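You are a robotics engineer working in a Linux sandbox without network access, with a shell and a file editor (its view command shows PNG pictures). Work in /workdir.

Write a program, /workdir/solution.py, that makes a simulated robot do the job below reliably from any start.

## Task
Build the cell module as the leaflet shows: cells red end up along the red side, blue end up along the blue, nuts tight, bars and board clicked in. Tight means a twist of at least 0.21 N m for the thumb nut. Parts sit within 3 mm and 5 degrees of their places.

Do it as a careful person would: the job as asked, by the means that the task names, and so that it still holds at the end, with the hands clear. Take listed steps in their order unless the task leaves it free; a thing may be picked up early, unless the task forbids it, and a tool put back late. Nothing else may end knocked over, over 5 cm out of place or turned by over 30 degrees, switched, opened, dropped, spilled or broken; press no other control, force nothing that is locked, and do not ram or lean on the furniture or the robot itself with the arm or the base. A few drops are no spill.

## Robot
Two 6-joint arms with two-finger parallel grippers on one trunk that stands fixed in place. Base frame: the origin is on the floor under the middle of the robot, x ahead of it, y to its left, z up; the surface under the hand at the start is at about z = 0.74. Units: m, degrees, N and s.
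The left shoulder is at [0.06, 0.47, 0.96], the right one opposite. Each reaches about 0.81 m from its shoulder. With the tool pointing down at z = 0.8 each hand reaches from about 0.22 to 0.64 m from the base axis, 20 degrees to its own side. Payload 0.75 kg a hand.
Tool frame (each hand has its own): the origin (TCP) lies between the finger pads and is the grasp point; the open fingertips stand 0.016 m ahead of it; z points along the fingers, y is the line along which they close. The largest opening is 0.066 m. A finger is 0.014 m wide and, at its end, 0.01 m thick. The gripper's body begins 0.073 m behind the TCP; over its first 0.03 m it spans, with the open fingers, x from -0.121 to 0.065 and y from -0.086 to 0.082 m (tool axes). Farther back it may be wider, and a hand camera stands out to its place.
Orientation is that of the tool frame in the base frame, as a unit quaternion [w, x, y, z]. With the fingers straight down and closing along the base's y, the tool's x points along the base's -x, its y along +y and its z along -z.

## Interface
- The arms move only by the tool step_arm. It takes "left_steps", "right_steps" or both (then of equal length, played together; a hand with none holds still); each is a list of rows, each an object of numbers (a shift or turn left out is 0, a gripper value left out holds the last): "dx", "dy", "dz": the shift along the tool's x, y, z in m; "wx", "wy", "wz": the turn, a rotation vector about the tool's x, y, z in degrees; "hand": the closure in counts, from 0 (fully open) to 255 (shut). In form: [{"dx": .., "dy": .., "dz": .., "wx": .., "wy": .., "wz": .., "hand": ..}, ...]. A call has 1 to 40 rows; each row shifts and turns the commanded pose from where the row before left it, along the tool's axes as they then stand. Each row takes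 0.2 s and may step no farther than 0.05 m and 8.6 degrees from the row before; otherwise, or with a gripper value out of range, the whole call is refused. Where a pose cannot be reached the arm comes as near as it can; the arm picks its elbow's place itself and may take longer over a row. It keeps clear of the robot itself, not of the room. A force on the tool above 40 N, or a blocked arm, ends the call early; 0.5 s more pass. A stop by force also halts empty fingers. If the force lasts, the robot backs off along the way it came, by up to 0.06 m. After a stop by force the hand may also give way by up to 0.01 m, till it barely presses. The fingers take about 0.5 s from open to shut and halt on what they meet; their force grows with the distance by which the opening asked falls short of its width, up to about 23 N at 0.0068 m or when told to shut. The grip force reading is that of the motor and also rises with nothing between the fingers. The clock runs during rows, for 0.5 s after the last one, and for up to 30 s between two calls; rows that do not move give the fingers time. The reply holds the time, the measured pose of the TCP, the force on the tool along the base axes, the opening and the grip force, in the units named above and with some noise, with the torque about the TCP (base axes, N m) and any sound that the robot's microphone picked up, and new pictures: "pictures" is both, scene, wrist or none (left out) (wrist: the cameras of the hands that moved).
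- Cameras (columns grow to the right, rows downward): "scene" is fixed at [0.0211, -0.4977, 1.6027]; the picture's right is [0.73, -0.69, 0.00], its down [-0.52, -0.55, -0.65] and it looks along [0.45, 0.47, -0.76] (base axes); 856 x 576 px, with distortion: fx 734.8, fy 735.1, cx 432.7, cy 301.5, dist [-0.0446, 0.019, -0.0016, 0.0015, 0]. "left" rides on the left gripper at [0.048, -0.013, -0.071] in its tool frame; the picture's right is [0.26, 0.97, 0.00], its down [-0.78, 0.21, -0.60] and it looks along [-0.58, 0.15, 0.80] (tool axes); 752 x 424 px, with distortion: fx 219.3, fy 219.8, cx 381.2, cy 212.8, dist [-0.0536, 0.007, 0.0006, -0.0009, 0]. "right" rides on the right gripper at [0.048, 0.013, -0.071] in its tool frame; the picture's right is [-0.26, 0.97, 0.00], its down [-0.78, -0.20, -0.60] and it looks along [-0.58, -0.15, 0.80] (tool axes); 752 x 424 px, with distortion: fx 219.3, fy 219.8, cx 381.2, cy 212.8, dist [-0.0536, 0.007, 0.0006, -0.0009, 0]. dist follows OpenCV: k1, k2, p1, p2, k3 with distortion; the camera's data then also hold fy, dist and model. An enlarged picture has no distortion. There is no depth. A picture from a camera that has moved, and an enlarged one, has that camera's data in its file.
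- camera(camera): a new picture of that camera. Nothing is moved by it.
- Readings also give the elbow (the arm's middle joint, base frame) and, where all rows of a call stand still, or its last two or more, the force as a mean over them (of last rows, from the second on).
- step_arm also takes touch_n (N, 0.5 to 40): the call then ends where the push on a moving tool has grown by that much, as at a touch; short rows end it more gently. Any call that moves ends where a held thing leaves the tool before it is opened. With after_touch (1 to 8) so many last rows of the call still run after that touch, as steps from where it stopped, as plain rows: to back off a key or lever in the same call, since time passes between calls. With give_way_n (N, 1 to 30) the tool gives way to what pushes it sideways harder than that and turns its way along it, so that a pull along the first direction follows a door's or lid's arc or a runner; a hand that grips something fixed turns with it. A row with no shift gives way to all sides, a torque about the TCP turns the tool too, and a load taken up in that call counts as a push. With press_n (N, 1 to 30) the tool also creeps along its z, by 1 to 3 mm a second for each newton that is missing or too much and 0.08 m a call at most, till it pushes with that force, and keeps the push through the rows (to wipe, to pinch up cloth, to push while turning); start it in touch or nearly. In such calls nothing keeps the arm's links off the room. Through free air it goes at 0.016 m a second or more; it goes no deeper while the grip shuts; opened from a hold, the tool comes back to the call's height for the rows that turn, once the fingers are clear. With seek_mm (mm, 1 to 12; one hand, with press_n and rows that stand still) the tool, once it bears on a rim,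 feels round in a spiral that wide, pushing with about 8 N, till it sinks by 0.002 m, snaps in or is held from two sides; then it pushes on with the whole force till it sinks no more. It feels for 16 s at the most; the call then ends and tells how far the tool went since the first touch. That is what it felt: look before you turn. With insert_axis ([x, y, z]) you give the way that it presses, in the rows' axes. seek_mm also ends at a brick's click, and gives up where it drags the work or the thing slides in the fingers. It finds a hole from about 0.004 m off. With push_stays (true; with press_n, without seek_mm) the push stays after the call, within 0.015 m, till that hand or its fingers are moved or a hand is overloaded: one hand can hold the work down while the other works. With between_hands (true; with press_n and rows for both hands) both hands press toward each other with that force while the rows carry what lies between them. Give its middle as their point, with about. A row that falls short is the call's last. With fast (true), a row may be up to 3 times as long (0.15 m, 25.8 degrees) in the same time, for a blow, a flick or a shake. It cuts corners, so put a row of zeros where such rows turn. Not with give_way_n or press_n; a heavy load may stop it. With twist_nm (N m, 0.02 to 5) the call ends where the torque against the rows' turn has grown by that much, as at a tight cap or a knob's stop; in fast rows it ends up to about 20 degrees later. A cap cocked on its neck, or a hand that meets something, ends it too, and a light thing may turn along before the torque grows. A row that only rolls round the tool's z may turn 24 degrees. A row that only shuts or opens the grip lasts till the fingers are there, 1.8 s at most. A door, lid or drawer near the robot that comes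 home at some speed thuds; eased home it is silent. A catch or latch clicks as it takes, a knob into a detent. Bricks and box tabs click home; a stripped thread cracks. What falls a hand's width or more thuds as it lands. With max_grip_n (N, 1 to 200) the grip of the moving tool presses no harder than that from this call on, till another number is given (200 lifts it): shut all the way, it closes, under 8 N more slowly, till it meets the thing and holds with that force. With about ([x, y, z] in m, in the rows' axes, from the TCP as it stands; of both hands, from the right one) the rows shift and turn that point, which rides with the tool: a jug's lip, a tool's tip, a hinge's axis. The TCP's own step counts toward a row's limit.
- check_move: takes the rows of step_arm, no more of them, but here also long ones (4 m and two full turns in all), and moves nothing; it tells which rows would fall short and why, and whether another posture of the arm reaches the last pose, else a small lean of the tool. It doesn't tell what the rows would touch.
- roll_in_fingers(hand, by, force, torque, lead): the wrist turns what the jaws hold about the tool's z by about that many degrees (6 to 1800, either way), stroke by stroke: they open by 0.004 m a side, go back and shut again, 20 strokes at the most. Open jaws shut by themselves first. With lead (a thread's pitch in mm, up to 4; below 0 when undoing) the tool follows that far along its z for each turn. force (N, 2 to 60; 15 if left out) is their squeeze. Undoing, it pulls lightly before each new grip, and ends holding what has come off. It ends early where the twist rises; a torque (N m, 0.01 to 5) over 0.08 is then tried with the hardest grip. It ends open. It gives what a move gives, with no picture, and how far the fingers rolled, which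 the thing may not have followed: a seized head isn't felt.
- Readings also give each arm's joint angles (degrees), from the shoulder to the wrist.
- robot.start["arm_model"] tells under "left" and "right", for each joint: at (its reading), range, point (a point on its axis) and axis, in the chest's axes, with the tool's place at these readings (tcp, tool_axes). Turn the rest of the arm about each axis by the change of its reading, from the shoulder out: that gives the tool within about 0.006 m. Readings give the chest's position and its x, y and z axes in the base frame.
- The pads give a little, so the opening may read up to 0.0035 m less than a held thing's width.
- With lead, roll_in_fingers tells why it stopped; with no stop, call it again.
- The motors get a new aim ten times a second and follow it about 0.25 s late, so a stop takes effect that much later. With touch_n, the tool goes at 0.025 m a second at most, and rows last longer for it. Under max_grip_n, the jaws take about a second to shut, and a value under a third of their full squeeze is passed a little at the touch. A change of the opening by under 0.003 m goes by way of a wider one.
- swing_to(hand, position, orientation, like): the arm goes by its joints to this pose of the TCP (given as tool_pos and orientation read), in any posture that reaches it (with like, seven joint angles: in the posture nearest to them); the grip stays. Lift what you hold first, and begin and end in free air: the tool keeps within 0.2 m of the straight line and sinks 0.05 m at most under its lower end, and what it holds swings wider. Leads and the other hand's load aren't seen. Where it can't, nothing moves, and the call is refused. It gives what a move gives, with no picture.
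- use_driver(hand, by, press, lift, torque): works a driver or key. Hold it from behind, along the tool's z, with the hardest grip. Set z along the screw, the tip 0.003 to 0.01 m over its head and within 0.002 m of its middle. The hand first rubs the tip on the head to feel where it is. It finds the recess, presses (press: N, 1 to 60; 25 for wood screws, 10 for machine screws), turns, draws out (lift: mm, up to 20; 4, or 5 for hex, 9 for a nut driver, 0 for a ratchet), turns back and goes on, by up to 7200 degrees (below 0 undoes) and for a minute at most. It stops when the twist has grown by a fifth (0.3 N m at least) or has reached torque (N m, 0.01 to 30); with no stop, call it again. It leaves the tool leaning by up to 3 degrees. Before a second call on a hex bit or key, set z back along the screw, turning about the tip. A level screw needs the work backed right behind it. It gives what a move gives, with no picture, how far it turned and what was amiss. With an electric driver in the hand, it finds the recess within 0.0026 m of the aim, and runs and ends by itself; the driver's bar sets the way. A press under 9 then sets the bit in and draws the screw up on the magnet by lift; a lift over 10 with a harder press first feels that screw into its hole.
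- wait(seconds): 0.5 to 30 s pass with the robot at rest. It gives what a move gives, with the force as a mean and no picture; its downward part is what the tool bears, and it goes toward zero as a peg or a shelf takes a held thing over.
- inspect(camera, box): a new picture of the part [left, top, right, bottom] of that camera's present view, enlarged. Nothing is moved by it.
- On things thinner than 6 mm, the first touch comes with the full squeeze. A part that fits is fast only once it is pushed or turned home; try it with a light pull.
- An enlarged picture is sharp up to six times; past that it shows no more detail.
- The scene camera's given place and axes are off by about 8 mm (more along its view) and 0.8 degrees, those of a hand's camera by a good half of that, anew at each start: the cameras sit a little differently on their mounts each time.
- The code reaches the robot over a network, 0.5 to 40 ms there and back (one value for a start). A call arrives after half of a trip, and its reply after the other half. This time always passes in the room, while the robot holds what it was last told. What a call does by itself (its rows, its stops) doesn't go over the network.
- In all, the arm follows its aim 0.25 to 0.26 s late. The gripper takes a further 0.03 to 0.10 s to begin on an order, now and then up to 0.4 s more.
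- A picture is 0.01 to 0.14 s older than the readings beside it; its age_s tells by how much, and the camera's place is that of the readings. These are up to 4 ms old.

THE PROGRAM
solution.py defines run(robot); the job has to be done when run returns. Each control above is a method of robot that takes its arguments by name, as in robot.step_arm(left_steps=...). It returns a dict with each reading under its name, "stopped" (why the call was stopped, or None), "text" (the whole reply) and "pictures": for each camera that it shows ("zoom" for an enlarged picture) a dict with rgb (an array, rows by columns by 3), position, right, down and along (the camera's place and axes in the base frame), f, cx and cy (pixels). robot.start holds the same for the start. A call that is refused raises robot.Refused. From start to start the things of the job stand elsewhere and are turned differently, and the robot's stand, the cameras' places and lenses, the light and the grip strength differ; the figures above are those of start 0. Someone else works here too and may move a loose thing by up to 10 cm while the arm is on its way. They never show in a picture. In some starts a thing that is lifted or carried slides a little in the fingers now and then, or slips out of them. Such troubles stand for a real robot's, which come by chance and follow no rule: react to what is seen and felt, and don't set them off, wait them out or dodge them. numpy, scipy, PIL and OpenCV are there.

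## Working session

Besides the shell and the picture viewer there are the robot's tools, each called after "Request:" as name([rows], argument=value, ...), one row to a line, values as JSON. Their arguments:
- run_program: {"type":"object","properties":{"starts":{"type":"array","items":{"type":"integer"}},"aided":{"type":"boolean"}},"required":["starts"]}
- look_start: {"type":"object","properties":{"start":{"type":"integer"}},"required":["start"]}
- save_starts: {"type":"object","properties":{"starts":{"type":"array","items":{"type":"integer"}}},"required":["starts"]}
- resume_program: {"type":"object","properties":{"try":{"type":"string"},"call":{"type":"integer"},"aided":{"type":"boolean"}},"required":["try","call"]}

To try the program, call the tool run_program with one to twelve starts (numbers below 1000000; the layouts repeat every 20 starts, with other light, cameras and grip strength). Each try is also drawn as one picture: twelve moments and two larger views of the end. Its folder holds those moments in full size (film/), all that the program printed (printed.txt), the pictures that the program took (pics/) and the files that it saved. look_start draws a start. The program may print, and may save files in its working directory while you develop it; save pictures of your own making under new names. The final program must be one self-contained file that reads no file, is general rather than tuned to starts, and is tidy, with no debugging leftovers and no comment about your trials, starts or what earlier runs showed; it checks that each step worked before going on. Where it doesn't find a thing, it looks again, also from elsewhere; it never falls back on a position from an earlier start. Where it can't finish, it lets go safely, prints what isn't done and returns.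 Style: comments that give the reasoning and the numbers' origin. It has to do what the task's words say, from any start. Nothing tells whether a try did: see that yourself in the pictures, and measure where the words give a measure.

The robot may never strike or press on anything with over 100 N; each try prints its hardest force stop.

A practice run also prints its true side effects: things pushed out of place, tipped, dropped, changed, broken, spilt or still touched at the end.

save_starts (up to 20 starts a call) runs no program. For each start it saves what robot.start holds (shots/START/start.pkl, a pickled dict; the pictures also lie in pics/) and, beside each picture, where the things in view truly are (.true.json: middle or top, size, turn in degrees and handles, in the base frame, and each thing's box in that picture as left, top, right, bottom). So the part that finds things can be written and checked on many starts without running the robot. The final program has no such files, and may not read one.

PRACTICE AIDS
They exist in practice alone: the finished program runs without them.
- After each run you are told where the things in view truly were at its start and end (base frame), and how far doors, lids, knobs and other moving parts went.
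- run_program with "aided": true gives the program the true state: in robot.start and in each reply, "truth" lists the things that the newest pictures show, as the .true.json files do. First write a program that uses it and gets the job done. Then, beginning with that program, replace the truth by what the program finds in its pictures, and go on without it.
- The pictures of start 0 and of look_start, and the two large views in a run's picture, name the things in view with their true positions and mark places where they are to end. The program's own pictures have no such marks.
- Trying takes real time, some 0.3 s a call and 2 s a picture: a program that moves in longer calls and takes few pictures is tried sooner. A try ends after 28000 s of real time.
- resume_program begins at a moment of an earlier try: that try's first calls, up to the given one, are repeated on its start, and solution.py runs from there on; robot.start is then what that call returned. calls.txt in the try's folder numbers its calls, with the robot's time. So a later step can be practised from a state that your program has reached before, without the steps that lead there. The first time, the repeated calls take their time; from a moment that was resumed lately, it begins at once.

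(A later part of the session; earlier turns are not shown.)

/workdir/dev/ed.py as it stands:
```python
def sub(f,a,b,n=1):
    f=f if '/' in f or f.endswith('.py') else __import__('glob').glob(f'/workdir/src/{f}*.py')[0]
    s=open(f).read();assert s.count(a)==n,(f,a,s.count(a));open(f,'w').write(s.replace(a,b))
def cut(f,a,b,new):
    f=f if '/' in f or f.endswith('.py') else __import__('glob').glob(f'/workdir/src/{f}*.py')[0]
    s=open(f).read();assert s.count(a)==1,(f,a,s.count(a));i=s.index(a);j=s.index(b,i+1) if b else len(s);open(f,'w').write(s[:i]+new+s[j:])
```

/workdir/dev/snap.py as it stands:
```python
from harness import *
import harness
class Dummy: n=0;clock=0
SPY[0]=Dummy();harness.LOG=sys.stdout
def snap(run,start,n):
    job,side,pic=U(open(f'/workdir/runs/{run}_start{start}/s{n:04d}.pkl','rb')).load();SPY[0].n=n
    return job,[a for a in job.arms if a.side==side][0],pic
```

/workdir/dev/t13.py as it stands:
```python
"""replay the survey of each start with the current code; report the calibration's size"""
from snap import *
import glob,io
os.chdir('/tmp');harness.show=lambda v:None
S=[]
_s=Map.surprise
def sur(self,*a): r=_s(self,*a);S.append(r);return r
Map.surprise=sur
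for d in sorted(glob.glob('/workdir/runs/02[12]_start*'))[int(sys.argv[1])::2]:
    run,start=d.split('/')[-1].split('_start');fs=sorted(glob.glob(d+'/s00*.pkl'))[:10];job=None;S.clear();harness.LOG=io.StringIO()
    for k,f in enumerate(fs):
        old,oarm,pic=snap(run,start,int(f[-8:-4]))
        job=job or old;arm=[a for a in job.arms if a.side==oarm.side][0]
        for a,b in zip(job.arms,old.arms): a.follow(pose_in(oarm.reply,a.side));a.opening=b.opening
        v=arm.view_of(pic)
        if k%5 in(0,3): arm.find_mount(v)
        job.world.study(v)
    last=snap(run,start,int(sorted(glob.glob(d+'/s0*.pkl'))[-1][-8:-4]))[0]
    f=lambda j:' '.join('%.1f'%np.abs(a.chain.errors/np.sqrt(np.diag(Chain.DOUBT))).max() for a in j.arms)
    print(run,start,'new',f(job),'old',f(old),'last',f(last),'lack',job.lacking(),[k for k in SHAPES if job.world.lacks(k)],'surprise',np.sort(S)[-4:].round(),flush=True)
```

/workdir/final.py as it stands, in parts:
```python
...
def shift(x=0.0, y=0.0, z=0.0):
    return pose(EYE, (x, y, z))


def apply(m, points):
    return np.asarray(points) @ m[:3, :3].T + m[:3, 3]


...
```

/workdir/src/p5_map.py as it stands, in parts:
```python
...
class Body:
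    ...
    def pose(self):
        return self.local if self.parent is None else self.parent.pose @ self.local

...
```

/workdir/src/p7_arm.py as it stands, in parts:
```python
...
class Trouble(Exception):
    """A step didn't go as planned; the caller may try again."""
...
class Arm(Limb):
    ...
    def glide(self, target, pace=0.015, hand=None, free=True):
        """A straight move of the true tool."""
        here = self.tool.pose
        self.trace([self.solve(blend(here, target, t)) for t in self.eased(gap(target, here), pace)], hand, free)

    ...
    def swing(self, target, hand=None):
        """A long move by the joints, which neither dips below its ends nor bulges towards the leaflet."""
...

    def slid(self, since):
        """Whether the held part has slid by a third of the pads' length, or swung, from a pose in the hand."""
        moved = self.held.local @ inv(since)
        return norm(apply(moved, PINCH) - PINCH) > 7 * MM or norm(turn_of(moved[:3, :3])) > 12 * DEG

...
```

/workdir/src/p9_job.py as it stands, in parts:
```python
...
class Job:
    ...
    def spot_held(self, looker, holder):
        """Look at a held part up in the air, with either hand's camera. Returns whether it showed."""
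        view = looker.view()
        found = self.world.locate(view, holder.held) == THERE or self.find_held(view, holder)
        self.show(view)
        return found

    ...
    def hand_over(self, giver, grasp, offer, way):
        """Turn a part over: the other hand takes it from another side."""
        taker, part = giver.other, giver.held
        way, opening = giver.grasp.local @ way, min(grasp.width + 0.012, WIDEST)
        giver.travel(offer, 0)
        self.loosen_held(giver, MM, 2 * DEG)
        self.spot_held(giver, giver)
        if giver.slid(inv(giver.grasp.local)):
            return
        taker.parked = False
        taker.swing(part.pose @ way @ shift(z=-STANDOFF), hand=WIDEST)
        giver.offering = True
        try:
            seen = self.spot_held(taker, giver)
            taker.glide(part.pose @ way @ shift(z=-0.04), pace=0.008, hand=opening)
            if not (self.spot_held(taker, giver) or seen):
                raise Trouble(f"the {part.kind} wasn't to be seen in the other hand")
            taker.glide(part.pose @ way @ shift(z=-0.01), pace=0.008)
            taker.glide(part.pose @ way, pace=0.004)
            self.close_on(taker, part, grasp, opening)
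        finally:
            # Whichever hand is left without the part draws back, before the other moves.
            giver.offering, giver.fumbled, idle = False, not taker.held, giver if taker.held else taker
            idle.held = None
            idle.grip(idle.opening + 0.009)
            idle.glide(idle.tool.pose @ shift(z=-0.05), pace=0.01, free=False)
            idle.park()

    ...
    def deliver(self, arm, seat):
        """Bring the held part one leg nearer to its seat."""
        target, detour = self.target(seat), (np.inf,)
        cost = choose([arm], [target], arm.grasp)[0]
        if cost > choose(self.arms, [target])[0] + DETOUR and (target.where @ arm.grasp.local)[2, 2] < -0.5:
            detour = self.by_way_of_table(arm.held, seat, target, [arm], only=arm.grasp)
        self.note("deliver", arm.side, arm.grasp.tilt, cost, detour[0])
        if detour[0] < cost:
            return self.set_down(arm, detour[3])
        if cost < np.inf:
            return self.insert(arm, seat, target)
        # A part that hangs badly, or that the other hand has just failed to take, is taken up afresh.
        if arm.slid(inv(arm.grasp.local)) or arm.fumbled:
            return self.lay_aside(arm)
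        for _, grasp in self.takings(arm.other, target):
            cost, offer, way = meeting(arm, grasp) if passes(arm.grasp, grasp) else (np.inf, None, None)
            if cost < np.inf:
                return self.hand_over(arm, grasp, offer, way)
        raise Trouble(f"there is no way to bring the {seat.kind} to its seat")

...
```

View /workdir/v/a.png

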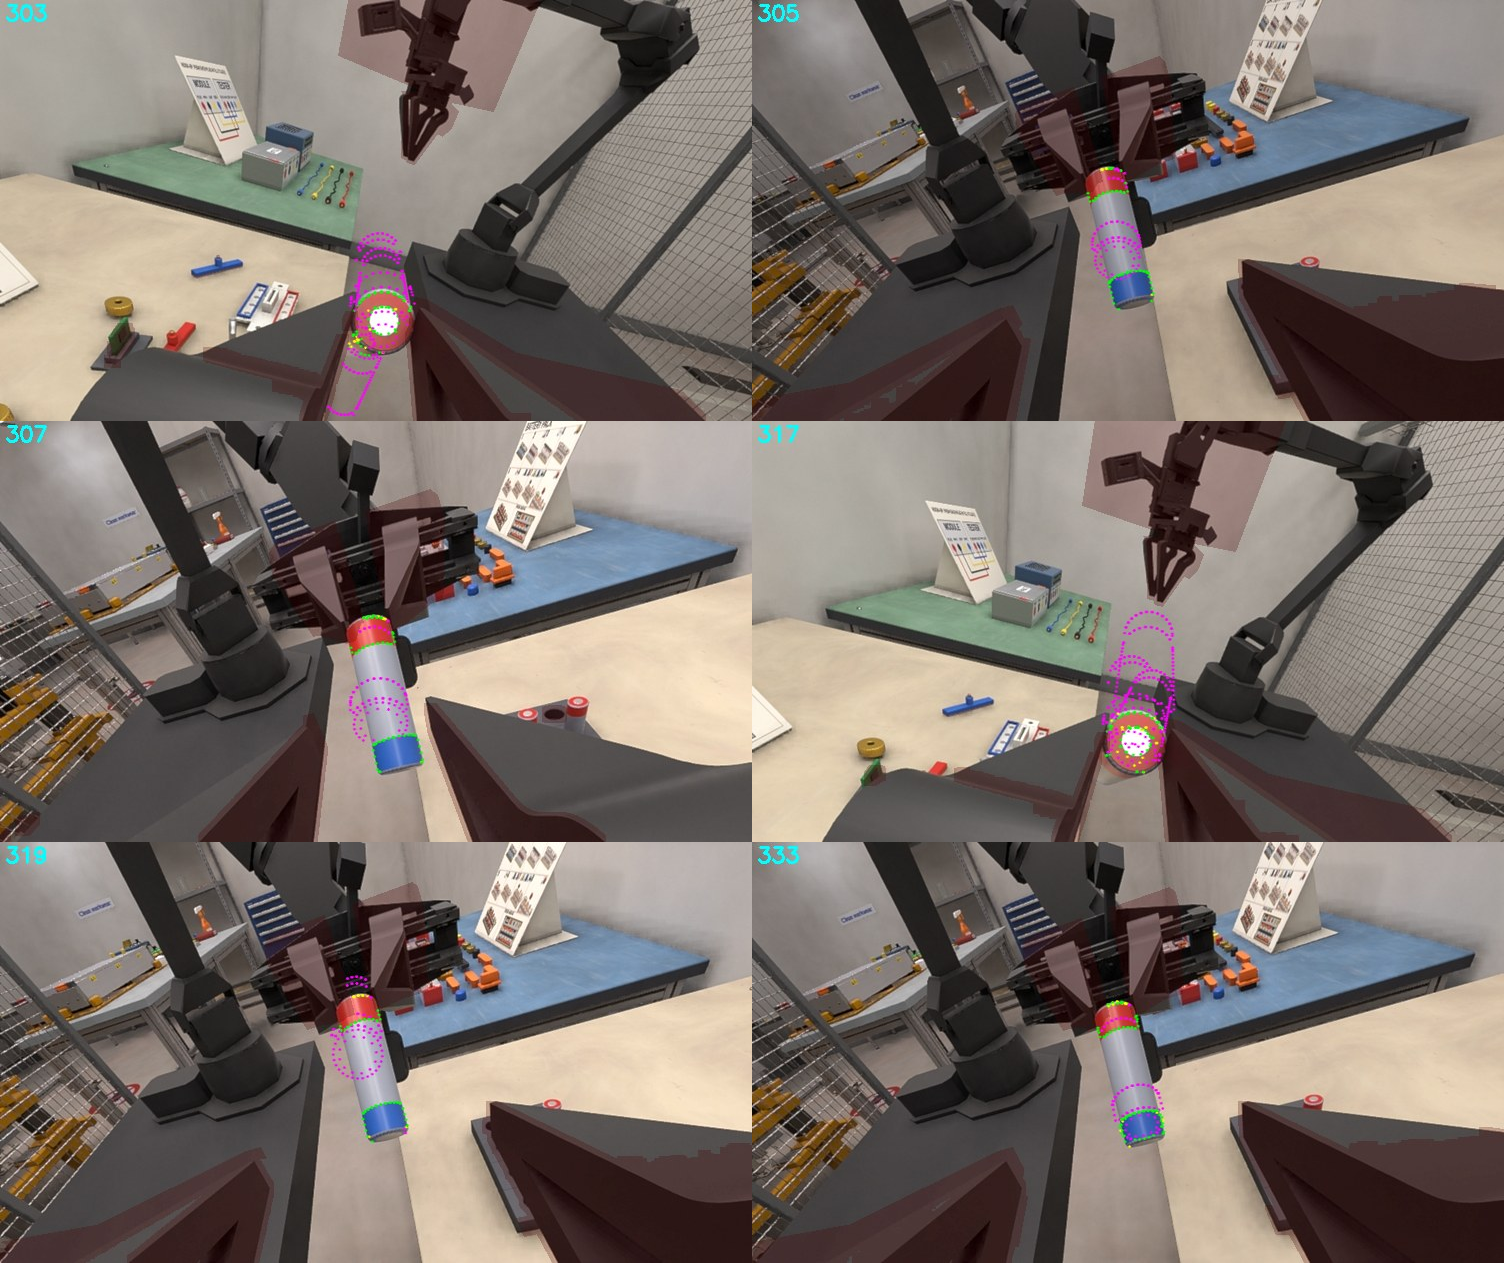

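```bash
cd /workdir; cat > /tmp/e.py <<'E'
from ed import *
cut('p9','''        self.spot_held(giver, giver)
''','''            taker.glide(part.pose @ way, pace=0.004)''','''        self.spot_held(giver, giver)
        if giver.slid():
            return
        taker.parked = False
        taker.swing(part.pose @ way @ shift(z=-STANDOFF), hand=WIDEST)
        giver.offering, seen = True, False
        try:
            for back, last in ((0.04, False), (0.01, True)):
                seen |= self.spot_held(taker, giver)
                if giver.slid() or last and not seen:
                    raise Trouble(f"the {part.kind} didn't hang as it should in the other hand")
                taker.glide(part.pose @ way @ shift(z=-back), pace=0.008, hand=opening)
''')
sub('p9','arm.slid(inv(arm.grasp.local))','arm.slid()')
cut('p7','''    def slid(self, since):''','''        return norm(apply(moved, PINCH)''','''    def slid(self, since=None):
        """Whether the held part has slid by a third of the pads' length, or swung, from its grasp or a later pose."""
        moved = self.held.local @ (self.grasp.local if since is None else inv(since))
''')
E
PYTHONPATH=dev python /tmp/e.py; cd dev; (python t13.py 0 > /tmp/m0.txt 2>&1 &); python t13.py 1; sleep 15; cat /tmp/m0.txt
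```

```text
021 11 new 1.9 1.9 old 1.5 1.2 last 1.6 1.4 lack 0 [] surprise [ 4.  4.  7. 13.]
021 13 new 1.1 1.3 old 0.9 1.2 last 1.0 1.0 lack 0 [] surprise [ 7.  8.  9. 11.]
021 2 new 0.8 1.1 old 0.7 1.1 last 0.9 0.7 lack 0 [] surprise [6. 6. 6. 7.]
021 7 new 0.7 0.5 old 0.6 1.6 last 0.6 0.7 lack 0 [] surprise [ 6.  7.  9. 15.]
021 9 new 1.3 1.2 old 1.3 1.2 last 1.3 1.3 lack 0 [] surprise [ 6.  6.  7. 10.]
022 22 new 0.7 0.7 old 0.8 0.6 last 0.7 1.2 lack 0 [] surprise [3. 4. 7. 7.]
022 24 new 0.9 0.8 old 1.1 3.3 last 1.1 3.6 lack 0 [] surprise [4. 4. 5. 7.]
022 26 new 0.9 1.7 old 0.9 1.7 last 1.1 1.8 lack 0 [] surprise [ 8.  9. 11. 12.]
022 34 new 1.2 1.5 old 0.7 1.5 last 1.1 1.5 lack 0 [] surprise [ 4.  4.  5. 17.]
022 37 new 0.9 0.9 old 0.9 1.0 last 1.2 1.0 lack 1 ['cell'] surprise [4. 4. 5. 7.]
022 39 new 0.7 0.8 old 0.5 0.8 last 0.4 0.8 lack 1 ['strip'] surprise [5. 6. 8. 8.]
021 10 new 1.5 1.3 old 1.5 1.3 last 1.5 1.3 lack 0 [] surprise [ 4.  4.  4. 10.]
021 12 new 1.2 0.9 old 1.2 1.0 last 1.2 1.0 lack 0 [] surprise [5. 5. 5. 7.]
021 15 new 1.1 1.8 old 0.9 1.8 last 1.5 1.8 lack 0 [] surprise [ 6.  7.  9. 15.]
021 4 new 0.7 0.7 old 0.9 0.7 last 1.2 1.0 lack 0 [] surprise [4. 4. 4. 4.]
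021 8 new 0.6 0.8 old 0.7 0.8 last 0.8 0.9 lack 0 [] surprise [4. 4. 4. 7.]
022 21 new 0.8 0.7 old 0.8 0.7 last 1.2 0.7 lack 0 [] surprise [5. 5. 7. 7.]
022 23 new 2.9 1.1 old 2.9 1.2 last 2.8 1.2 lack 0 [] surprise [ 6.  7. 10. 10.]
022 25 new 1.1 1.1 old 0.9 0.6 last 1.0 0.9 lack 0 [] surprise [ 5.  6. 13. 27.]
022 28 new 1.1 1.1 old 0.9 0.9 last 1.2 1.4 lack 0 [] surprise [ 6.  7.  8. 11.]
022 36 new 1.5 1.9 old 0.8 1.8 last 1.1 1.9 lack 1 ['cell'] surprise [4. 4. 6. 7.]
022 38 new 1.4 0.7 old 1.4 0.7 last 1.4 0.9 lack 0 [] surprise [4. 6. 6. 9.]
```

Request:
run_program(starts=[43,44,47,50,51,52,53,55,56,57,59,62])

```text
start 43: the program ran to its end; ended at 1388 s after 966 calls; force stops 0; side effects: none; picture: runs/023_start43/film.png
truly, at the start (base frame, m): black cell holder middle [0.382, -0.172, 0.788], turned -141.0 degrees; round cell middle [0.349, 0.307, 0.775], turned 35.0 degrees; round cell middle [0.375, 0.142, 0.78], turned -109.0 degrees; round cell middle [0.358, 0.094, 0.78], turned -109.0 degrees; round cell middle [0.342, 0.047, 0.78], turned -109.0 degrees; round cell middle [0.424, 0.302, 0.775], turned 104.0 degrees; round cell middle [0.427, 0.123, 0.78], turned -109.0 degrees; round cell middle [0.41, 0.076, 0.78], turned -109.0 degrees; round cell middle [0.596, -0.093, 0.775], turned -16.0 degrees; cooling strip middle [0.55, 0.079, 0.762], turned 3.0 degrees; white top holder middle [0.412, -0.462, 0.756], turned -72.0 degrees; thumb nut middle [0.538, -0.149, 0.749], turned -2.0 degrees; red collector bar middle [0.597, -0.423, 0.755], turned 72.0 degrees; thumb nut middle [0.648, -0.324, 0.749], turned -153.0 degrees; blue collector bar middle [0.441, -0.298, 0.755], turned -177.0 degrees; green monitor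 board middle [0.612, -0.174, 0.764], turned -53.0 degrees
truly, at the end (base frame, m): black cell holder middle [0.386, -0.172, 0.788], turned -139.0 degrees; round cell middle [0.373, -0.216, 0.781], turned -44.0 degrees; round cell middle [0.393, -0.199, 0.781], turned 103.0 degrees; round cell middle [0.381, -0.146, 0.781], turned -116.0 degrees; round cell middle [0.4, -0.128, 0.781], turned 142.0 degrees; round cell middle [0.432, -0.164, 0.781], turned -83.0 degrees; round cell middle [0.412, -0.182, 0.781], turned 108.0 degrees; round cell middle [0.361, -0.163, 0.781], turned -139.0 degrees; round cell middle [0.342, -0.179, 0.781], turned 141.0 degrees; cooling strip middle [0.387, -0.172, 0.768], turned 41.0 degrees; white top holder middle [0.387, -0.172, 0.824], turned -139.0 degrees; thumb nut middle [0.439, -0.126, 0.831], turned 39.0 degrees; red collector bar middle [0.369, -0.152, 0.836], turned -139.0 degrees; thumb nut middle [0.333, -0.218, 0.83], turned -111.0 degrees; blue collector bar middle [0.405, -0.193, 0.837], turned -139.0 degrees; green monitor board middle [0.387, -0.172, 0.848], turned 42.0 degrees
left []

start 44: the program ran to its end; ended at 1684 s after 1051 calls; force stops 0; side effects: none; picture: runs/023_start44/film.png
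truly, at the start (base frame, m): black cell holder middle [0.395, 0.055, 0.788], turned -6.0 degrees; round cell middle [0.349, 0.368, 0.775], turned -115.0 degrees; round cell middle [0.373, 0.316, 0.78], turned -111.0 degrees; round cell middle [0.355, 0.269, 0.78], turned -111.0 degrees; round cell middle [0.338, 0.223, 0.78], turned -111.0 degrees; round cell middle [0.442, 0.344, 0.78], turned -111.0 degrees; round cell middle [0.424, 0.297, 0.78], turned -111.0 degrees; round cell middle [0.407, 0.25, 0.78], turned -111.0 degrees; round cell middle [0.526, 0.119, 0.775], turned -140.0 degrees; cooling strip middle [0.366, -0.08, 0.762], turned 135.0 degrees; white top holder middle [0.384, -0.239, 0.756], turned 81.0 degrees; thumb nut middle [0.457, -0.047, 0.749], turned -96.0 degrees; red collector bar middle [0.549, -0.19, 0.755], turned 157.0 degrees; thumb nut middle [0.655, -0.105, 0.749], turned -146.0 degrees; blue collector bar middle [0.53, -0.361, 0.755], turned 118.0 degrees; green monitor board middle [0.599, 0.032, 0.764], turned -105.0 degrees
truly, at the end (base frame, m): black cell holder middle [0.391, 0.066, 0.788], turned 3.0 degrees; round cell middle [0.353, 0.041, 0.781], turned -144.0 degrees; round cell middle [0.431, 0.045, 0.781], turned -67.0 degrees; round cell middle [0.405, 0.043, 0.781], turned -53.0 degrees; round cell middle [0.351, 0.089, 0.781], turned -71.0 degrees; round cell middle [0.379, 0.042, 0.781], turned -48.0 degrees; round cell middle [0.402, 0.091, 0.781], turned -158.0 degrees; round cell middle [0.377, 0.09, 0.781], turned 148.0 degrees; round cell middle [0.428, 0.093, 0.781], turned -111.0 degrees; cooling strip middle [0.391, 0.066, 0.768], turned 3.0 degrees; white top holder middle [0.391, 0.067, 0.824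], turned 3.0 degrees; thumb nut middle [0.321, 0.063, 0.831], turned -3.0 degrees; red collector bar middle [0.392, 0.04, 0.837], turned -177.0 degrees; thumb nut middle [0.461, 0.07, 0.83], turned 77.0 degrees; blue collector bar middle [0.39, 0.095, 0.836], turned 3.0 degrees; green monitor board middle [0.391, 0.067, 0.848], turned -178.0 degrees
left []

start 47: the program ran to its end; ended at 1330 s after 918 calls; force stops 0; side effects: none; picture: runs/023_start47/film.png
truly, at the start (base frame, m): black cell holder middle [0.379, -0.086, 0.788], turned 138.0 degrees; round cell middle [0.336, 0.242, 0.775], turned 161.0 degrees; round cell middle [0.357, 0.154, 0.78], turned -76.0 degrees; round cell middle [0.369, 0.105, 0.78], turned -76.0 degrees; round cell middle [0.381, 0.057, 0.78], turned -76.0 degrees; round cell middle [0.399, 0.216, 0.78], turned -76.0 degrees; round cell middle [0.411, 0.167, 0.78], turned -76.0 degrees; round cell middle [0.423, 0.118, 0.78], turned -76.0 degrees; round cell middle [0.572, 0.001, 0.775], turned 30.0 degrees; cooling strip middle [0.559, -0.125, 0.762], turned -36.0 degrees; white top holder middle [0.345, -0.488, 0.756], turned 132.0 degrees; thumb nut middle [0.579, -0.302, 0.749], turned -42.0 degrees; red collector bar middle [0.352, -0.247, 0.755], turned 73.0 degrees; thumb nut middle [0.405, -0.353, 0.749], turned 177.0 degrees; blue collector bar middle [0.455, -0.293, 0.755], turned -103.0 degrees; green monitor board middle [0.52, -0.281, 0.764], turned -91.0 degrees
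truly, at the end (base frame, m): black cell holder middle [0.377, -0.088, 0.788], turned 138.0 degrees; round cell middle [0.389, -0.132, 0.781], turned -156.0 degrees; round cell middle [0.351, -0.097, 0.781], turned 164.0 degrees; round cell middle [0.402, -0.079, 0.781], turned -96.0 degrees; round cell middle [0.421, -0.096, 0.781], turned 126.0 degrees; round cell middle [0.364, -0.045, 0.781], turned 138.0 degrees; round cell middle [0.37, -0.115, 0.781], turned 15.0 degrees; round cell middle [0.383, -0.062, 0.781], turned -66.0 degrees; round cell middle [0.331, -0.08, 0.781], turned 51.0 degrees; cooling strip middle [0.376, -0.088, 0.768], turned -42.0 degrees; white top holder middle [0.376, -0.088, 0.824], turned 138.0 degrees; thumb nut middle [0.325, -0.041, 0.83], turned -150.0 degrees; red collector bar middle [0.395, -0.068, 0.837], turned 138.0 degrees; thumb nut middle [0.429, -0.135, 0.831], turned -24.0 degrees; blue collector bar middle [0.358, -0.109, 0.837], turned -42.0 degrees; green monitor board middle [0.376, -0.088, 0.848], turned -42.0 degrees
left []

start 50: the program ran to its end; ended at 1051 s after 623 calls; force stops 0; side effects: none; picture: runs/023_start50/film.png
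truly, at the start (base frame, m): black cell holder middle [0.378, -0.11, 0.788], turned 9.0 degrees; round cell middle [0.333, 0.084, 0.775], turned 20.0 degrees; round cell middle [0.437, 0.179, 0.78], turned -78.0 degrees; round cell middle [0.447, 0.13, 0.78], turned -78.0 degrees; round cell middle [0.457, 0.081, 0.78], turned -78.0 degrees; round cell middle [0.481, 0.239, 0.78], turned -78.0 degrees; round cell middle [0.491, 0.19, 0.78], turned -78.0 degrees; round cell middle [0.501, 0.141, 0.78], turned -78.0 degrees; round cell middle [0.568, 0.007, 0.775], turned 33.0 degrees; cooling strip middle [0.47, 0.009, 0.762], turned 18.0 degrees; white top holder middle [0.349, -0.356, 0.756], turned -112.0 degrees; thumb nut middle [0.645, -0.307, 0.749], turned -2.0 degrees; red collector bar middle [0.453, -0.351, 0.755], turned 72.0 degrees; thumb nut middle [0.578, -0.328, 0.749], turned 140.0 degrees; blue collector bar middle [0.513, -0.155, 0.755], turned 104.0 degrees; green monitor board middle [0.603, -0.237, 0.764], turned -56.0 degrees
truly, at the end (base frame, m): black cell holder middle [0.378, -0.111, 0.788], turned 10.0 degrees; round cell middle [0.344, -0.141, 0.781], turned 62.0 degrees; round cell middle [0.395, -0.132, 0.781], turned -164.0 degrees; round cell middle [0.369, -0.137, 0.781], turned -143.0 degrees; round cell middle [0.335, -0.094, 0.781], turned 110.0 degrees; round cell middle [0.362, -0.089, 0.781], turned 43.0 degrees; round cell middle [0.421, -0.127, 0.781], turned -143.0 degrees; round cell middle [0.412, -0.08, 0.781], turned -66.0 degrees; cooling strip middle [0.378, -0.111, 0.768], turned -170.0 degrees; white top holder middle [0.378, -0.111, 0.824], turned 10.0 degrees; thumb nut middle [0.711, -0.194, 0.754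], turned 95.0 degrees; red collector bar middle [0.453, -0.351, 0.755], turned 72.0 degrees; thumb nut middle [0.309, -0.123, 0.831], turned 56.0 degrees; blue collector bar middle [0.513, -0.155, 0.755], turned 104.0 degrees; green monitor board middle [0.603, -0.237, 0.764], turned -56.0 degrees; cell rack middle [0.469, 0.16, 0.751], turned -78.0 degrees
Stopped no nut lies where a hand can take it
left ['nuts', 'bars', 'board']

start 51: the program ran to its end; ended at 1608 s after 1088 calls; force stops 0; side effects: none; picture: runs/023_start51/film.png
truly, at the start (base frame, m): black cell holder middle [0.398, -0.064, 0.788], turned -32.0 degrees; round cell middle [0.304, 0.301, 0.775], turned 64.0 degrees; round cell middle [0.44, 0.19, 0.78], turned -89.0 degrees; round cell middle [0.441, 0.14, 0.78], turned -89.0 degrees; round cell middle [0.442, 0.09, 0.78], turned -89.0 degrees; round cell middle [0.494, 0.241, 0.78], turned -89.0 degrees; round cell middle [0.495, 0.191, 0.78], turned -89.0 degrees; round cell middle [0.496, 0.141, 0.78], turned -89.0 degrees; round cell middle [0.497, 0.091, 0.78], turned -89.0 degrees; cooling strip middle [0.57, 0.006, 0.762], turned -28.0 degrees; white top holder middle [0.339, -0.262, 0.756], turned -83.0 degrees; thumb nut middle [0.475, -0.21, 0.749], turned -99.0 degrees; red collector bar middle [0.461, -0.381, 0.755], turned 133.0 degrees; thumb nut middle [0.693, -0.268, 0.749], turned -94.0 degrees; blue collector bar middle [0.55, -0.331, 0.755], turned -74.0 degrees; green monitor board middle [0.616, -0.189, 0.764], turned -111.0 degrees
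truly, at the end (base frame, m): black cell holder middle [0.396, -0.058, 0.788], turned -36.0 degrees; round cell middle [0.399, -0.03, 0.781], turned 26.0 degrees; round cell middle [0.442, -0.061, 0.781], turned 179.0 degrees; round cell middle [0.421, -0.045, 0.781], turned 8.0 degrees; round cell middle [0.378, -0.015, 0.781], turned 44.0 degrees; round cell middle [0.35, -0.054, 0.781], turned 41.0 degrees; round cell middle [0.413, -0.099, 0.781], turned -13.0 degrees; round cell middle [0.372, -0.069, 0.781], turned 178.0 degrees; round cell middle [0.392, -0.084, 0.781], turned -93.0 degrees; cooling strip middle [0.395, -0.058, 0.768], turned 144.0 degrees; white top holder middle [0.396, -0.057, 0.824], turned -36.0 degrees; thumb nut middle [0.339, -0.017, 0.831], turned -79.0 degrees; red collector bar middle [0.38, -0.079, 0.836], turned 144.0 degrees; thumb nut middle [0.452, -0.099, 0.83], turned -113.0 degrees; blue collector bar middle [0.412, -0.035, 0.837], turned -36.0 degrees; green monitor board middle [0.396, -0.057, 0.848], turned -36.0 degrees
left []

start 52: the program ran to its end; ended at 1522 s after 1026 calls; force stops 0; side effects: none; picture: runs/023_start52/film.png
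truly, at the start (base frame, m): black cell holder middle [0.315, -0.108, 0.788], turned -109.0 degrees; round cell middle [0.301, 0.285, 0.775], turned 76.0 degrees; round cell middle [0.405, 0.236, 0.78], turned -101.0 degrees; round cell middle [0.395, 0.187, 0.78], turned -101.0 degrees; round cell middle [0.386, 0.138, 0.78], turned -101.0 degrees; round cell middle [0.468, 0.275, 0.78], turned -101.0 degrees; round cell middle [0.459, 0.226, 0.78], turned -101.0 degrees; round cell middle [0.449, 0.177, 0.78], turned -101.0 degrees; round cell middle [0.436, 0.063, 0.775], turned 136.0 degrees; cooling strip middle [0.565, 0.008, 0.762], turned -22.0 degrees; white top holder middle [0.407, -0.319, 0.756], turned -67.0 degrees; thumb nut middle [0.545, -0.263, 0.749], turned 141.0 degrees; red collector bar middle [0.443, -0.146, 0.755], turned 107.0 degrees; thumb nut middle [0.509, -0.059, 0.749], turned 130.0 degrees; blue collector bar middle [0.618, -0.265, 0.755], turned -60.0 degrees; green monitor board middle [0.55, -0.152, 0.764], turned -105.0 degrees
truly, at the end (base frame, m): black cell holder middle [0.315, -0.108, 0.788], turned -110.0 degrees; round cell middle [0.342, -0.103, 0.781], turned -43.0 degrees; round cell middle [0.351, -0.079, 0.781], turned 147.0 degrees; round cell middle [0.279, -0.136, 0.781], turned 127.0 degrees; round cell middle [0.305, -0.063, 0.781], turned -49.0 degrees; round cell middle [0.297, -0.088, 0.781], turned -92.0 degrees; round cell middle [0.333, -0.128, 0.781], turned 96.0 degrees; round cell middle [0.325, -0.152, 0.781], turned 111.0 degrees; round cell middle [0.288, -0.112, 0.781], turned 81.0 degrees; cooling strip middle [0.315, -0.108, 0.768], turned 71.0 degrees; white top holder middle [0.315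, -0.108, 0.824], turned -110.0 degrees; thumb nut middle [0.338, -0.042, 0.831], turned -108.0 degrees; red collector bar middle [0.289, -0.099, 0.837], turned 71.0 degrees; thumb nut middle [0.291, -0.174, 0.83], turned 79.0 degrees; blue collector bar middle [0.341, -0.117, 0.837], turned -109.0 degrees; green monitor board middle [0.315, -0.108, 0.848], turned -110.0 degrees
left []

start 53: the program ran to its end; ended at 112 s after 35 calls; force stops 0; side effects: none; picture: runs/023_start53/film.png
truly, at the start (base frame, m): black cell holder middle [0.388, 0.059, 0.788], turned -154.0 degrees; round cell middle [0.408, 0.387, 0.775], turned -14.0 degrees; round cell middle [0.402, 0.275, 0.78], turned -90.0 degrees; round cell middle [0.402, 0.225, 0.78], turned -90.0 degrees; round cell middle [0.402, 0.175, 0.78], turned -90.0 degrees; round cell middle [0.585, 0.328, 0.775], turned -92.0 degrees; round cell middle [0.457, 0.275, 0.78], turned -90.0 degrees; round cell middle [0.457, 0.225, 0.78], turned -90.0 degrees; round cell middle [0.532, 0.048, 0.775], turned -47.0 degrees; cooling strip middle [0.615, 0.062, 0.762], turned 112.0 degrees; white top holder middle [0.389, -0.303, 0.756], turned 81.0 degrees; thumb nut middle [0.467, -0.072, 0.749], turned -54.0 degrees; red collector bar middle [0.489, -0.146, 0.755], turned 153.0 degrees; thumb nut middle [0.636, -0.265, 0.749], turned -84.0 degrees; blue collector bar middle [0.627, -0.143, 0.755], turned -174.0 degrees; green monitor board middle [0.603, -0.043, 0.764], turned -85.0 degrees
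truly, at the end (base frame, m): black cell holder middle [0.388, 0.059, 0.788], turned -154.0 degrees; round cell middle [0.408, 0.387, 0.775], turned -14.0 degrees; round cell middle [0.402, 0.275, 0.78], turned -90.0 degrees; round cell middle [0.402, 0.225, 0.78], turned -90.0 degrees; round cell middle [0.402, 0.175, 0.78], turned -90.0 degrees; round cell middle [0.585, 0.328, 0.775], turned -92.0 degrees; round cell middle [0.457, 0.275, 0.78], turned -90.0 degrees; round cell middle [0.457, 0.225, 0.78], turned -90.0 degrees; round cell middle [0.532, 0.048, 0.775], turned -47.0 degrees; cooling strip middle [0.673, 0.021, 0.762], turned 110.0 degrees; white top holder middle [0.389, -0.303, 0.756], turned 81.0 degrees; thumb nut middle [0.467, -0.072, 0.749], turned -54.0 degrees; red collector bar middle [0.489, -0.146, 0.755], turned 153.0 degrees; thumb nut middle [0.636, -0.265, 0.749], turned -84.0 degrees; blue collector bar middle [0.627, -0.143, 0.755], turned -174.0 degrees; green monitor board middle [0.603, -0.043, 0.764], turned -85.0 degrees
Stopped no strip lies where a hand can take it
left ['cooling strip', 'cells, red end up', 'cells, blue end up', 'top holder', 'nuts', 'bars', 'board']

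start 55: the program ran to its end; ended at 1376 s after 924 calls; force stops 0; side effects: none; picture: runs/023_start55/film.png
truly, at the start (base frame, m): black cell holder middle [0.326, -0.052, 0.788], turned -121.0 degrees; round cell middle [0.451, 0.302, 0.775], turned 166.0 degrees; round cell middle [0.324, 0.221, 0.78], turned -100.0 degrees; round cell middle [0.316, 0.172, 0.78], turned -100.0 degrees; round cell middle [0.308, 0.123, 0.78], turned -100.0 degrees; round cell middle [0.387, 0.262, 0.78], turned -100.0 degrees; round cell middle [0.379, 0.212, 0.78], turned -100.0 degrees; round cell middle [0.37, 0.163, 0.78], turned -100.0 degrees; round cell middle [0.447, -0.107, 0.775], turned 161.0 degrees; cooling strip middle [0.614, 0.156, 0.762], turned 13.0 degrees; white top holder middle [0.363, -0.314, 0.756], turned 141.0 degrees; thumb nut middle [0.461, -0.047, 0.749], turned 30.0 degrees; red collector bar middle [0.542, -0.372, 0.755], turned 31.0 degrees; thumb nut middle [0.486, -0.197, 0.749], turned 64.0 degrees; blue collector bar middle [0.58, -0.286, 0.755], turned 30.0 degrees; green monitor board middle [0.596, -0.102, 0.764], turned -61.0 degrees
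truly, at the end (base frame, m): black cell holder middle [0.326, -0.051, 0.788], turned -118.0 degrees; round cell middle [0.366, -0.028, 0.781], turned -127.0 degrees; round cell middle [0.287, -0.074, 0.781], turned -159.0 degrees; round cell middle [0.353, -0.051, 0.781], turned 108.0 degrees; round cell middle [0.311, -0.028, 0.781], turned -138.0 degrees; round cell middle [0.324, -0.006, 0.781], turned -62.0 degrees; round cell middle [0.329, -0.097, 0.781], turned 105.0 degrees; round cell middle [0.341, -0.074, 0.781], turned 88.0 degrees; round cell middle [0.299, -0.051, 0.781], turned -174.0 degrees; cooling strip middle [0.326, -0.051, 0.768], turned -118.0 degrees; white top holder middle [0.326, -0.052, 0.824], turned -118.0 degrees; thumb nut middle [0.293, -0.113, 0.83], turned -14.0 degrees; red collector bar middle [0.302, -0.039, 0.837], turned 62.0 degrees; thumb nut middle [0.359, 0.011, 0.831], turned 127.0 degrees; blue collector bar middle [0.351, -0.065, 0.836], turned 62.0 degrees; green monitor board middle [0.327, -0.052, 0.848], turned -118.0 degrees
left []

start 56: the program ran to its end; ended at 1366 s after 924 calls; force stops 0; side effects: none; picture: runs/023_start56/film.png
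truly, at the start (base frame, m): black cell holder middle [0.33, -0.05, 0.788], turned -90.0 degrees; round cell middle [0.322, 0.358, 0.775], turned 41.0 degrees; round cell middle [0.349, 0.277, 0.78], turned -101.0 degrees; round cell middle [0.339, 0.228, 0.78], turned -101.0 degrees; round cell middle [0.308, 0.065, 0.775], turned 119.0 degrees; round cell middle [0.412, 0.316, 0.78], turned -101.0 degrees; round cell middle [0.403, 0.267, 0.78], turned -101.0 degrees; round cell middle [0.393, 0.217, 0.78], turned -101.0 degrees; round cell middle [0.394, 0.088, 0.775], turned 23.0 degrees; cooling strip middle [0.598, 0.128, 0.762], turned 13.0 degrees; white top holder middle [0.364, -0.282, 0.756], turned -108.0 degrees; thumb nut middle [0.463, -0.234, 0.749], turned 50.0 degrees; red collector bar middle [0.435, -0.086, 0.755], turned -82.0 degrees; thumb nut middle [0.516, -0.395, 0.749], turned -45.0 degrees; blue collector bar middle [0.552, -0.268, 0.755], turned -5.0 degrees; green monitor board middle [0.565, -0.006, 0.764], turned -52.0 degrees
truly, at the end (base frame, m): black cell holder middle [0.33, -0.051, 0.788], turned -90.0 degrees; round cell middle [0.306, -0.012, 0.781], turned 73.0 degrees; round cell middle [0.354, -0.038, 0.781], turned 138.0 degrees; round cell middle [0.306, -0.09, 0.781], turned -116.0 degrees; round cell middle [0.306, -0.064, 0.781], turned 84.0 degrees; round cell middle [0.354, -0.064, 0.781], turned 120.0 degrees; round cell middle [0.354, -0.09, 0.781], turned 139.0 degrees; round cell middle [0.354, -0.012, 0.781], turned 123.0 degrees; round cell middle [0.306, -0.039, 0.781], turned -12.0 degrees; cooling strip middle [0.33, -0.052, 0.768], turned -90.0 degrees; white top holder middle [0.331, -0.051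, 0.824], turned -90.0 degrees; thumb nut middle [0.33, -0.121, 0.83], turned 32.0 degrees; red collector bar middle [0.303, -0.051, 0.837], turned 90.0 degrees; thumb nut middle [0.33, 0.019, 0.831], turned 51.0 degrees; blue collector bar middle [0.358, -0.052, 0.836], turned -90.0 degrees; green monitor board middle [0.331, -0.052, 0.848], turned -90.0 degrees
left []

start 57: the program ran to its end; ended at 1399 s after 957 calls; force stops 0; side effects: none; picture: runs/023_start57/film.png
truly, at the start (base frame, m): black cell holder middle [0.336, -0.119, 0.788], turned -20.0 degrees; round cell middle [0.453, 0.253, 0.775], turned -16.0 degrees; round cell middle [0.284, 0.159, 0.78], turned -92.0 degrees; round cell middle [0.282, 0.109, 0.78], turned -92.0 degrees; round cell middle [0.28, 0.059, 0.78], turned -92.0 degrees; round cell middle [0.341, 0.207, 0.78], turned -92.0 degrees; round cell middle [0.339, 0.157, 0.78], turned -92.0 degrees; round cell middle [0.337, 0.107, 0.78], turned -92.0 degrees; round cell middle [0.401, 0.085, 0.775], turned 62.0 degrees; cooling strip middle [0.534, -0.067, 0.762], turned -149.0 degrees; white top holder middle [0.371, -0.386, 0.756], turned 83.0 degrees; thumb nut middle [0.469, -0.194, 0.749], turned -153.0 degrees; red collector bar middle [0.367, -0.245, 0.755], turned -14.0 degrees; thumb nut middle [0.495, -0.269, 0.749], turned -121.0 degrees; blue collector bar middle [0.55, -0.302, 0.755], turned 86.0 degrees; green monitor board middle [0.55, -0.178, 0.764], turned -90.0 degrees
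truly, at the end (base frame, m): black cell holder middle [0.334, -0.124, 0.788], turned -19.0 degrees; round cell middle [0.305, -0.088, 0.781], turned 33.0 degrees; round cell middle [0.33, -0.097, 0.781], turned 24.0 degrees; round cell middle [0.314, -0.142, 0.781], turned -26.0 degrees; round cell middle [0.29, -0.134, 0.781], turned -85.0 degrees; round cell middle [0.354, -0.105, 0.781], turned 26.0 degrees; round cell middle [0.379, -0.113, 0.781], turned 30.0 degrees; round cell middle [0.339, -0.15, 0.781], turned -158.0 degrees; round cell middle [0.363, -0.159, 0.781], turned -2.0 degrees; cooling strip middle [0.334, -0.124, 0.768], turned -18.0 degrees; white top holder middle [0.335, -0.123, 0.824], turned -19.0 degrees; thumb nut middle [0.4, -0.146, 0.83], turned 16.0 degrees; red collector bar middle [0.326, -0.149, 0.837], turned -19.0 degrees; thumb nut middle [0.268, -0.101, 0.831], turned 161.0 degrees; blue collector bar middle [0.343, -0.097, 0.837], turned -19.0 degrees; green monitor board middle [0.335, -0.123, 0.848], turned -19.0 degrees
left []

start 59: the program ran to its end; ended at 1642 s after 1054 calls; force stops 0; side effects: none; picture: runs/023_start59/film.png
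truly, at the start (base frame, m): black cell holder middle [0.363, -0.09, 0.788], turned 89.0 degrees; round cell middle [0.279, 0.355, 0.775], turned 147.0 degrees; round cell middle [0.385, 0.255, 0.78], turned -92.0 degrees; round cell middle [0.383, 0.205, 0.78], turned -92.0 degrees; round cell middle [0.381, 0.155, 0.78], turned -92.0 degrees; round cell middle [0.442, 0.303, 0.78], turned -92.0 degrees; round cell middle [0.44, 0.253, 0.78], turned -92.0 degrees; round cell middle [0.438, 0.203, 0.78], turned -92.0 degrees; round cell middle [0.506, 0.106, 0.775], turned 62.0 degrees; cooling strip middle [0.283, 0.152, 0.762], turned 72.0 degrees; white top holder middle [0.337, -0.316, 0.756], turned -66.0 degrees; thumb nut middle [0.483, -0.099, 0.749], turned -15.0 degrees; red collector bar middle [0.47, -0.261, 0.755], turned -30.0 degrees; thumb nut middle [0.463, -0.157, 0.749], turned 163.0 degrees; blue collector bar middle [0.585, -0.221, 0.755], turned -174.0 degrees; green monitor board middle [0.581, -0.014, 0.764], turned -121.0 degrees
truly, at the end (base frame, m): black cell holder middle [0.36, -0.09, 0.788], turned 89.0 degrees; round cell middle [0.336, -0.128, 0.781], turned 177.0 degrees; round cell middle [0.385, -0.051, 0.781], turned -119.0 degrees; round cell middle [0.384, -0.128, 0.781], turned 35.0 degrees; round cell middle [0.384, -0.077, 0.781], turned -129.0 degrees; round cell middle [0.337, -0.05, 0.781], turned 158.0 degrees; round cell middle [0.336, -0.076, 0.781], turned 123.0 degrees; round cell middle [0.336, -0.102, 0.781], turned 122.0 degrees; round cell middle [0.384, -0.103, 0.781], turned 38.0 degrees; cooling strip middle [0.36, -0.09, 0.768], turned 89.0 degrees; white top holder middle [0.36, -0.089, 0.824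], turned 89.0 degrees; thumb nut middle [0.36, -0.16, 0.83], turned 28.0 degrees; red collector bar middle [0.387, -0.09, 0.837], turned -91.0 degrees; thumb nut middle [0.361, -0.02, 0.83], turned 161.0 degrees; blue collector bar middle [0.332, -0.089, 0.836], turned 89.0 degrees; green monitor board middle [0.36, -0.089, 0.848], turned -91.0 degrees
left []

start 62: the program ran to its end; ended at 1663 s after 1127 calls; force stops 0; side effects: none; picture: runs/023_start62/film.png
truly, at the start (base frame, m): black cell holder middle [0.436, -0.086, 0.788], turned -93.0 degrees; round cell middle [0.378, 0.261, 0.775], turned 169.0 degrees; round cell middle [0.452, 0.225, 0.78], turned -90.0 degrees; round cell middle [0.452, 0.175, 0.78], turned -90.0 degrees; round cell middle [0.501, 0.042, 0.775], turned -5.0 degrees; round cell middle [0.653, 0.225, 0.775], turned -53.0 degrees; round cell middle [0.507, 0.225, 0.78], turned -90.0 degrees; round cell middle [0.507, 0.175, 0.78], turned -90.0 degrees; round cell middle [0.694, -0.072, 0.775], turned 160.0 degrees; cooling strip middle [0.607, 0.145, 0.762], turned -148.0 degrees; white top holder middle [0.431, -0.324, 0.756], turned -90.0 degrees; thumb nut middle [0.609, -0.034, 0.749], turned 128.0 degrees; red collector bar middle [0.522, -0.185, 0.755], turned 90.0 degrees; thumb nut middle [0.615, -0.236, 0.749], turned -76.0 degrees; blue collector bar middle [0.549, -0.418, 0.755], turned 57.0 degrees; green monitor board middle [0.569, -0.161, 0.764], turned -82.0 degrees
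truly, at the end (base frame, m): black cell holder middle [0.42, -0.094, 0.788], turned -83.0 degrees; round cell middle [0.401, -0.135, 0.781], turned -163.0 degrees; round cell middle [0.443, -0.078, 0.781], turned 126.0 degrees; round cell middle [0.446, -0.103, 0.781], turned 142.0 degrees; round cell middle [0.392, -0.057, 0.781], turned 19.0 degrees; round cell middle [0.395, -0.083, 0.781], turned -41.0 degrees; round cell middle [0.398, -0.109, 0.781], turned -58.0 degrees; round cell middle [0.44, -0.052, 0.781], turned 157.0 degrees; cooling strip middle [0.421, -0.093, 0.768], turned 96.0 degrees; white top holder middle [0.421, -0.093, 0.824], turned -84.0 degrees; thumb nut middle [0.428, -0.163, 0.83], turned -83.0 degrees; red collector bar middle [0.394, -0.097, 0.837], turned 96.0 degrees; thumb nut middle [0.413, -0.024, 0.83], turned -83.0 degrees; blue collector bar middle [0.449, -0.09, 0.836], turned 96.0 degrees; green monitor board middle [0.421, -0.093, 0.848], turned -84.0 degrees; cell rack middle [0.48, 0.2, 0.751], turned -90.0 degrees
left []
```

```bash
cd /workdir; dev/S 023 170 16; dev/L 023 50 220 | tail -42; dev/L 023 53 220 | tail -12
```

```text
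== 023_start43
END [] 3 cpu 157
== 023_start44
65 t=147 searched []
464 t=788 TROUBLE the left arm was stopped: stopped in row 8 (left hand): the held thing left the tool; the commanded pose is now the measured one
470 t=808 searched []
672 t=1125 drawn 0.0072 (-1.8 22.0 -0.0)
END [] 3 cpu 201
== 023_start47
END [] 3 cpu 151
== 023_start50
  !#615 heard: thud / stopped in row 11 (right hand): the held thing left the tool; the commanded pose is now the measured one
615 t=1032 TROUBLE the right arm was stopped: stopped in row 11 (right hand): the held thing left the tool; the commanded pose is now the measured one
618 t=1035 searched []
621 t=1040 TROUBLE there was no room for the fingers beside the nut
622 t=1042 TROUBLE no nut lies where a hand can take it
622 t=1042 TROUBLE no nut lies where a hand can take it
622 t=1042 TROUBLE no nut lies where a hand can take it
STOPPED no nut lies where a hand can take it
END ['nuts', 'bars', 'board'] 0 cpu 140
== 023_start51
124 t=237 TROUBLE the right arm was stopped: stopped in row 8 (right hand): the held thing left the tool; the commanded pose is now the measured one
129 t=254 searched []
END [] 3 cpu 178
== 023_start52
288 t=478 TROUBLE the cell slipped out of the left hand
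292 t=482 searched []
534 t=861 TROUBLE the nut slipped out of the right hand
538 t=866 searched []
  !#1011 heard: pop
END [] 3 cpu 177
== 023_start53
33 t=94 TROUBLE the strip was no longer where it had been seen
34 t=98 TROUBLE no strip lies where a hand can take it
34 t=98 TROUBLE no strip lies where a hand can take it
34 t=98 TROUBLE no strip lies where a hand can take it
34 t=98 TROUBLE no strip lies where a hand can take it
STOPPED no strip lies where a hand can take it
END ['cooling strip', 'cells, red end up', 'cells, blue end up', 'top holder', 'nuts', 'bars', 'board'] 0 cpu 37
== 023_start55
END [] 3 cpu 162
== 023_start56
246 t=390 TROUBLE the cell slipped out of the left hand
250 t=394 searched []
  !#857 heard: pop
END [] 3 cpu 164
== 023_start57
END [] 3 cpu 169
== 023_start59
39 t=107 TROUBLE the left arm was stopped: stopped in row 8 (left hand): the held thing left the tool; the commanded pose is now the measured one
43 t=112 searched []
288 t=524 TROUBLE the cell slipped out of the right hand
293 t=543 searched []
END [] 3 cpu 186
== 023_start62
587 t=961 drawn 0.0069 (-29.0 -10.7 -0.0)
  !#1113 heard: pop
END [] 3 cpu 188
   look#499 4 leaflet=0.23/0.68/0.2 
504 t=860 took nut [-0.5 0.6 -1.1|-0.1 0.1 -0.3] 0.0291
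   look#506 2 nut=0.96/0.92/0.7 
506 t=861 deliver right 0 0.09798 inf
   look#510 5 nut=1.00/0.94/0.7 
   look#512 4 nut=0.83/0.97/0.7 
513 t=874 above [-0.9 0.6 12.7|0.1 0.1 -0.1]
520 t=879 sunk [0.3 -0.5 -1.9|0.0 -0.1 -0.2] 0
   look#522 1 nut=1.00/0.98/0.7 
522 t=880 seen [0.2 -0.5 -1.6|0.2 0.0 -0.1]
526 t=884 left [-0.5 -0.4 -0.4|0.7 -0.0 -0.0] verdict 3 0
532 t=891 slack 7.413 (376.3 -101.1 739.8) 10.47
535 t=896 grip 0.029 [-0.6 0.6 -1.5|0.3 0.1 0.2]
542 t=906 slack 6.397 (376.3 -101.0 739.8) 10.77
545 t=912 grip 0.0293 [0.3 -0.4 -0.4|-0.2 -0.0 0.0]
552 t=923 slack 5.423 (376.3 -101.2 739.8) 10.73
555 t=928 grip 0.0292 [-0.1 -0.4 -2.1|0.0 -0.0 -0.0]
562 t=939 slack 4.525 (376.3 -101.3 739.8) 10.7
565 t=945 grip 0.0292 [-0.1 -0.3 -1.0|-0.2 0.2 -0.1]
572 t=956 slack 3.562 (376.3 -101.2 739.8) 10.77
575 t=962 grip 0.0287 [0.9 -0.3 -0.6|0.0 -0.1 -0.2]
582 t=974 slack 2.539 (376.4 -101.2 739.8) 10.79
585 t=979 grip 0.0283 [-0.5 -0.6 -1.2|0.0 -0.1 -0.0]
592 t=990 slack 1.595 (376.2 -101.5 739.8) 11.03
595 t=996 grip 0.0285 [0.6 -0.7 0.0|0.0 -0.0 0.4]
602 t=1008 slack 0.6958 (376.1 -101.6 739.8) 11.06
602 t=1008 fetch nut right 8 cost 4.738 (644.2 -294.8 749.1)
612 t=1026 took nut [-0.5 -0.2 -0.2|-0.2 -0.2 0.2] 0.0289
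   look#614 3 nut=1.00/1.00/0.7 
614 t=1028 deliver right 8 inf 4.455
  !#615 heard: thud / stopped in row 11 (right hand): the held thing left the tool; the commanded pose is now the measured one
615 t=1032 TROUBLE the right arm was stopped: stopped in row 11 (right hand): the held thing left the tool; the commanded pose is now the measured one
   look#618 5 +nut=0.85/0.73/0.9 
618 t=1035 searched []
618 t=1035 fetch nut right 40 cost 22.9 (715.0 -181.4 749.2)
   look#621 1 leaflet=0.61/0.87/0.9 
621 t=1040 TROUBLE there was no room for the fingers beside the nut
622 t=1042 TROUBLE no nut lies where a hand can take it
622 t=1042 TROUBLE no nut lies where a hand can take it
622 t=1042 TROUBLE no nut lies where a hand can take it
STOPPED no nut lies where a hand can take it
END ['nuts', 'bars', 'board'] 0 cpu 140
   look#28 7 cell=0.53/0.51/1.0 
28 t=83 fetch strip left 32 cost 8.269 (619.1 60.4 762.0)
   look#31 10 red bar=0.61/0.95/1.0 
   SLIDE#33 strip -13.33 0.58->0.73 64 77
   look#33 4 strip=0.00/0.22/1.0 strip=0.00/0.23/1.0 +strip=0.73/0.99/1.0 ('GONE', ['strip'])
33 t=94 TROUBLE the strip was no longer where it had been seen
34 t=98 TROUBLE no strip lies where a hand can take it
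34 t=98 TROUBLE no strip lies where a hand can take it
34 t=98 TROUBLE no strip lies where a hand can take it
34 t=98 TROUBLE no strip lies where a hand can take it
STOPPED no strip lies where a hand can take it
END ['cooling strip', 'cells, red end up', 'cells, blue end up', 'top holder', 'nuts', 'bars', 'board'] 0 cpu 37
```

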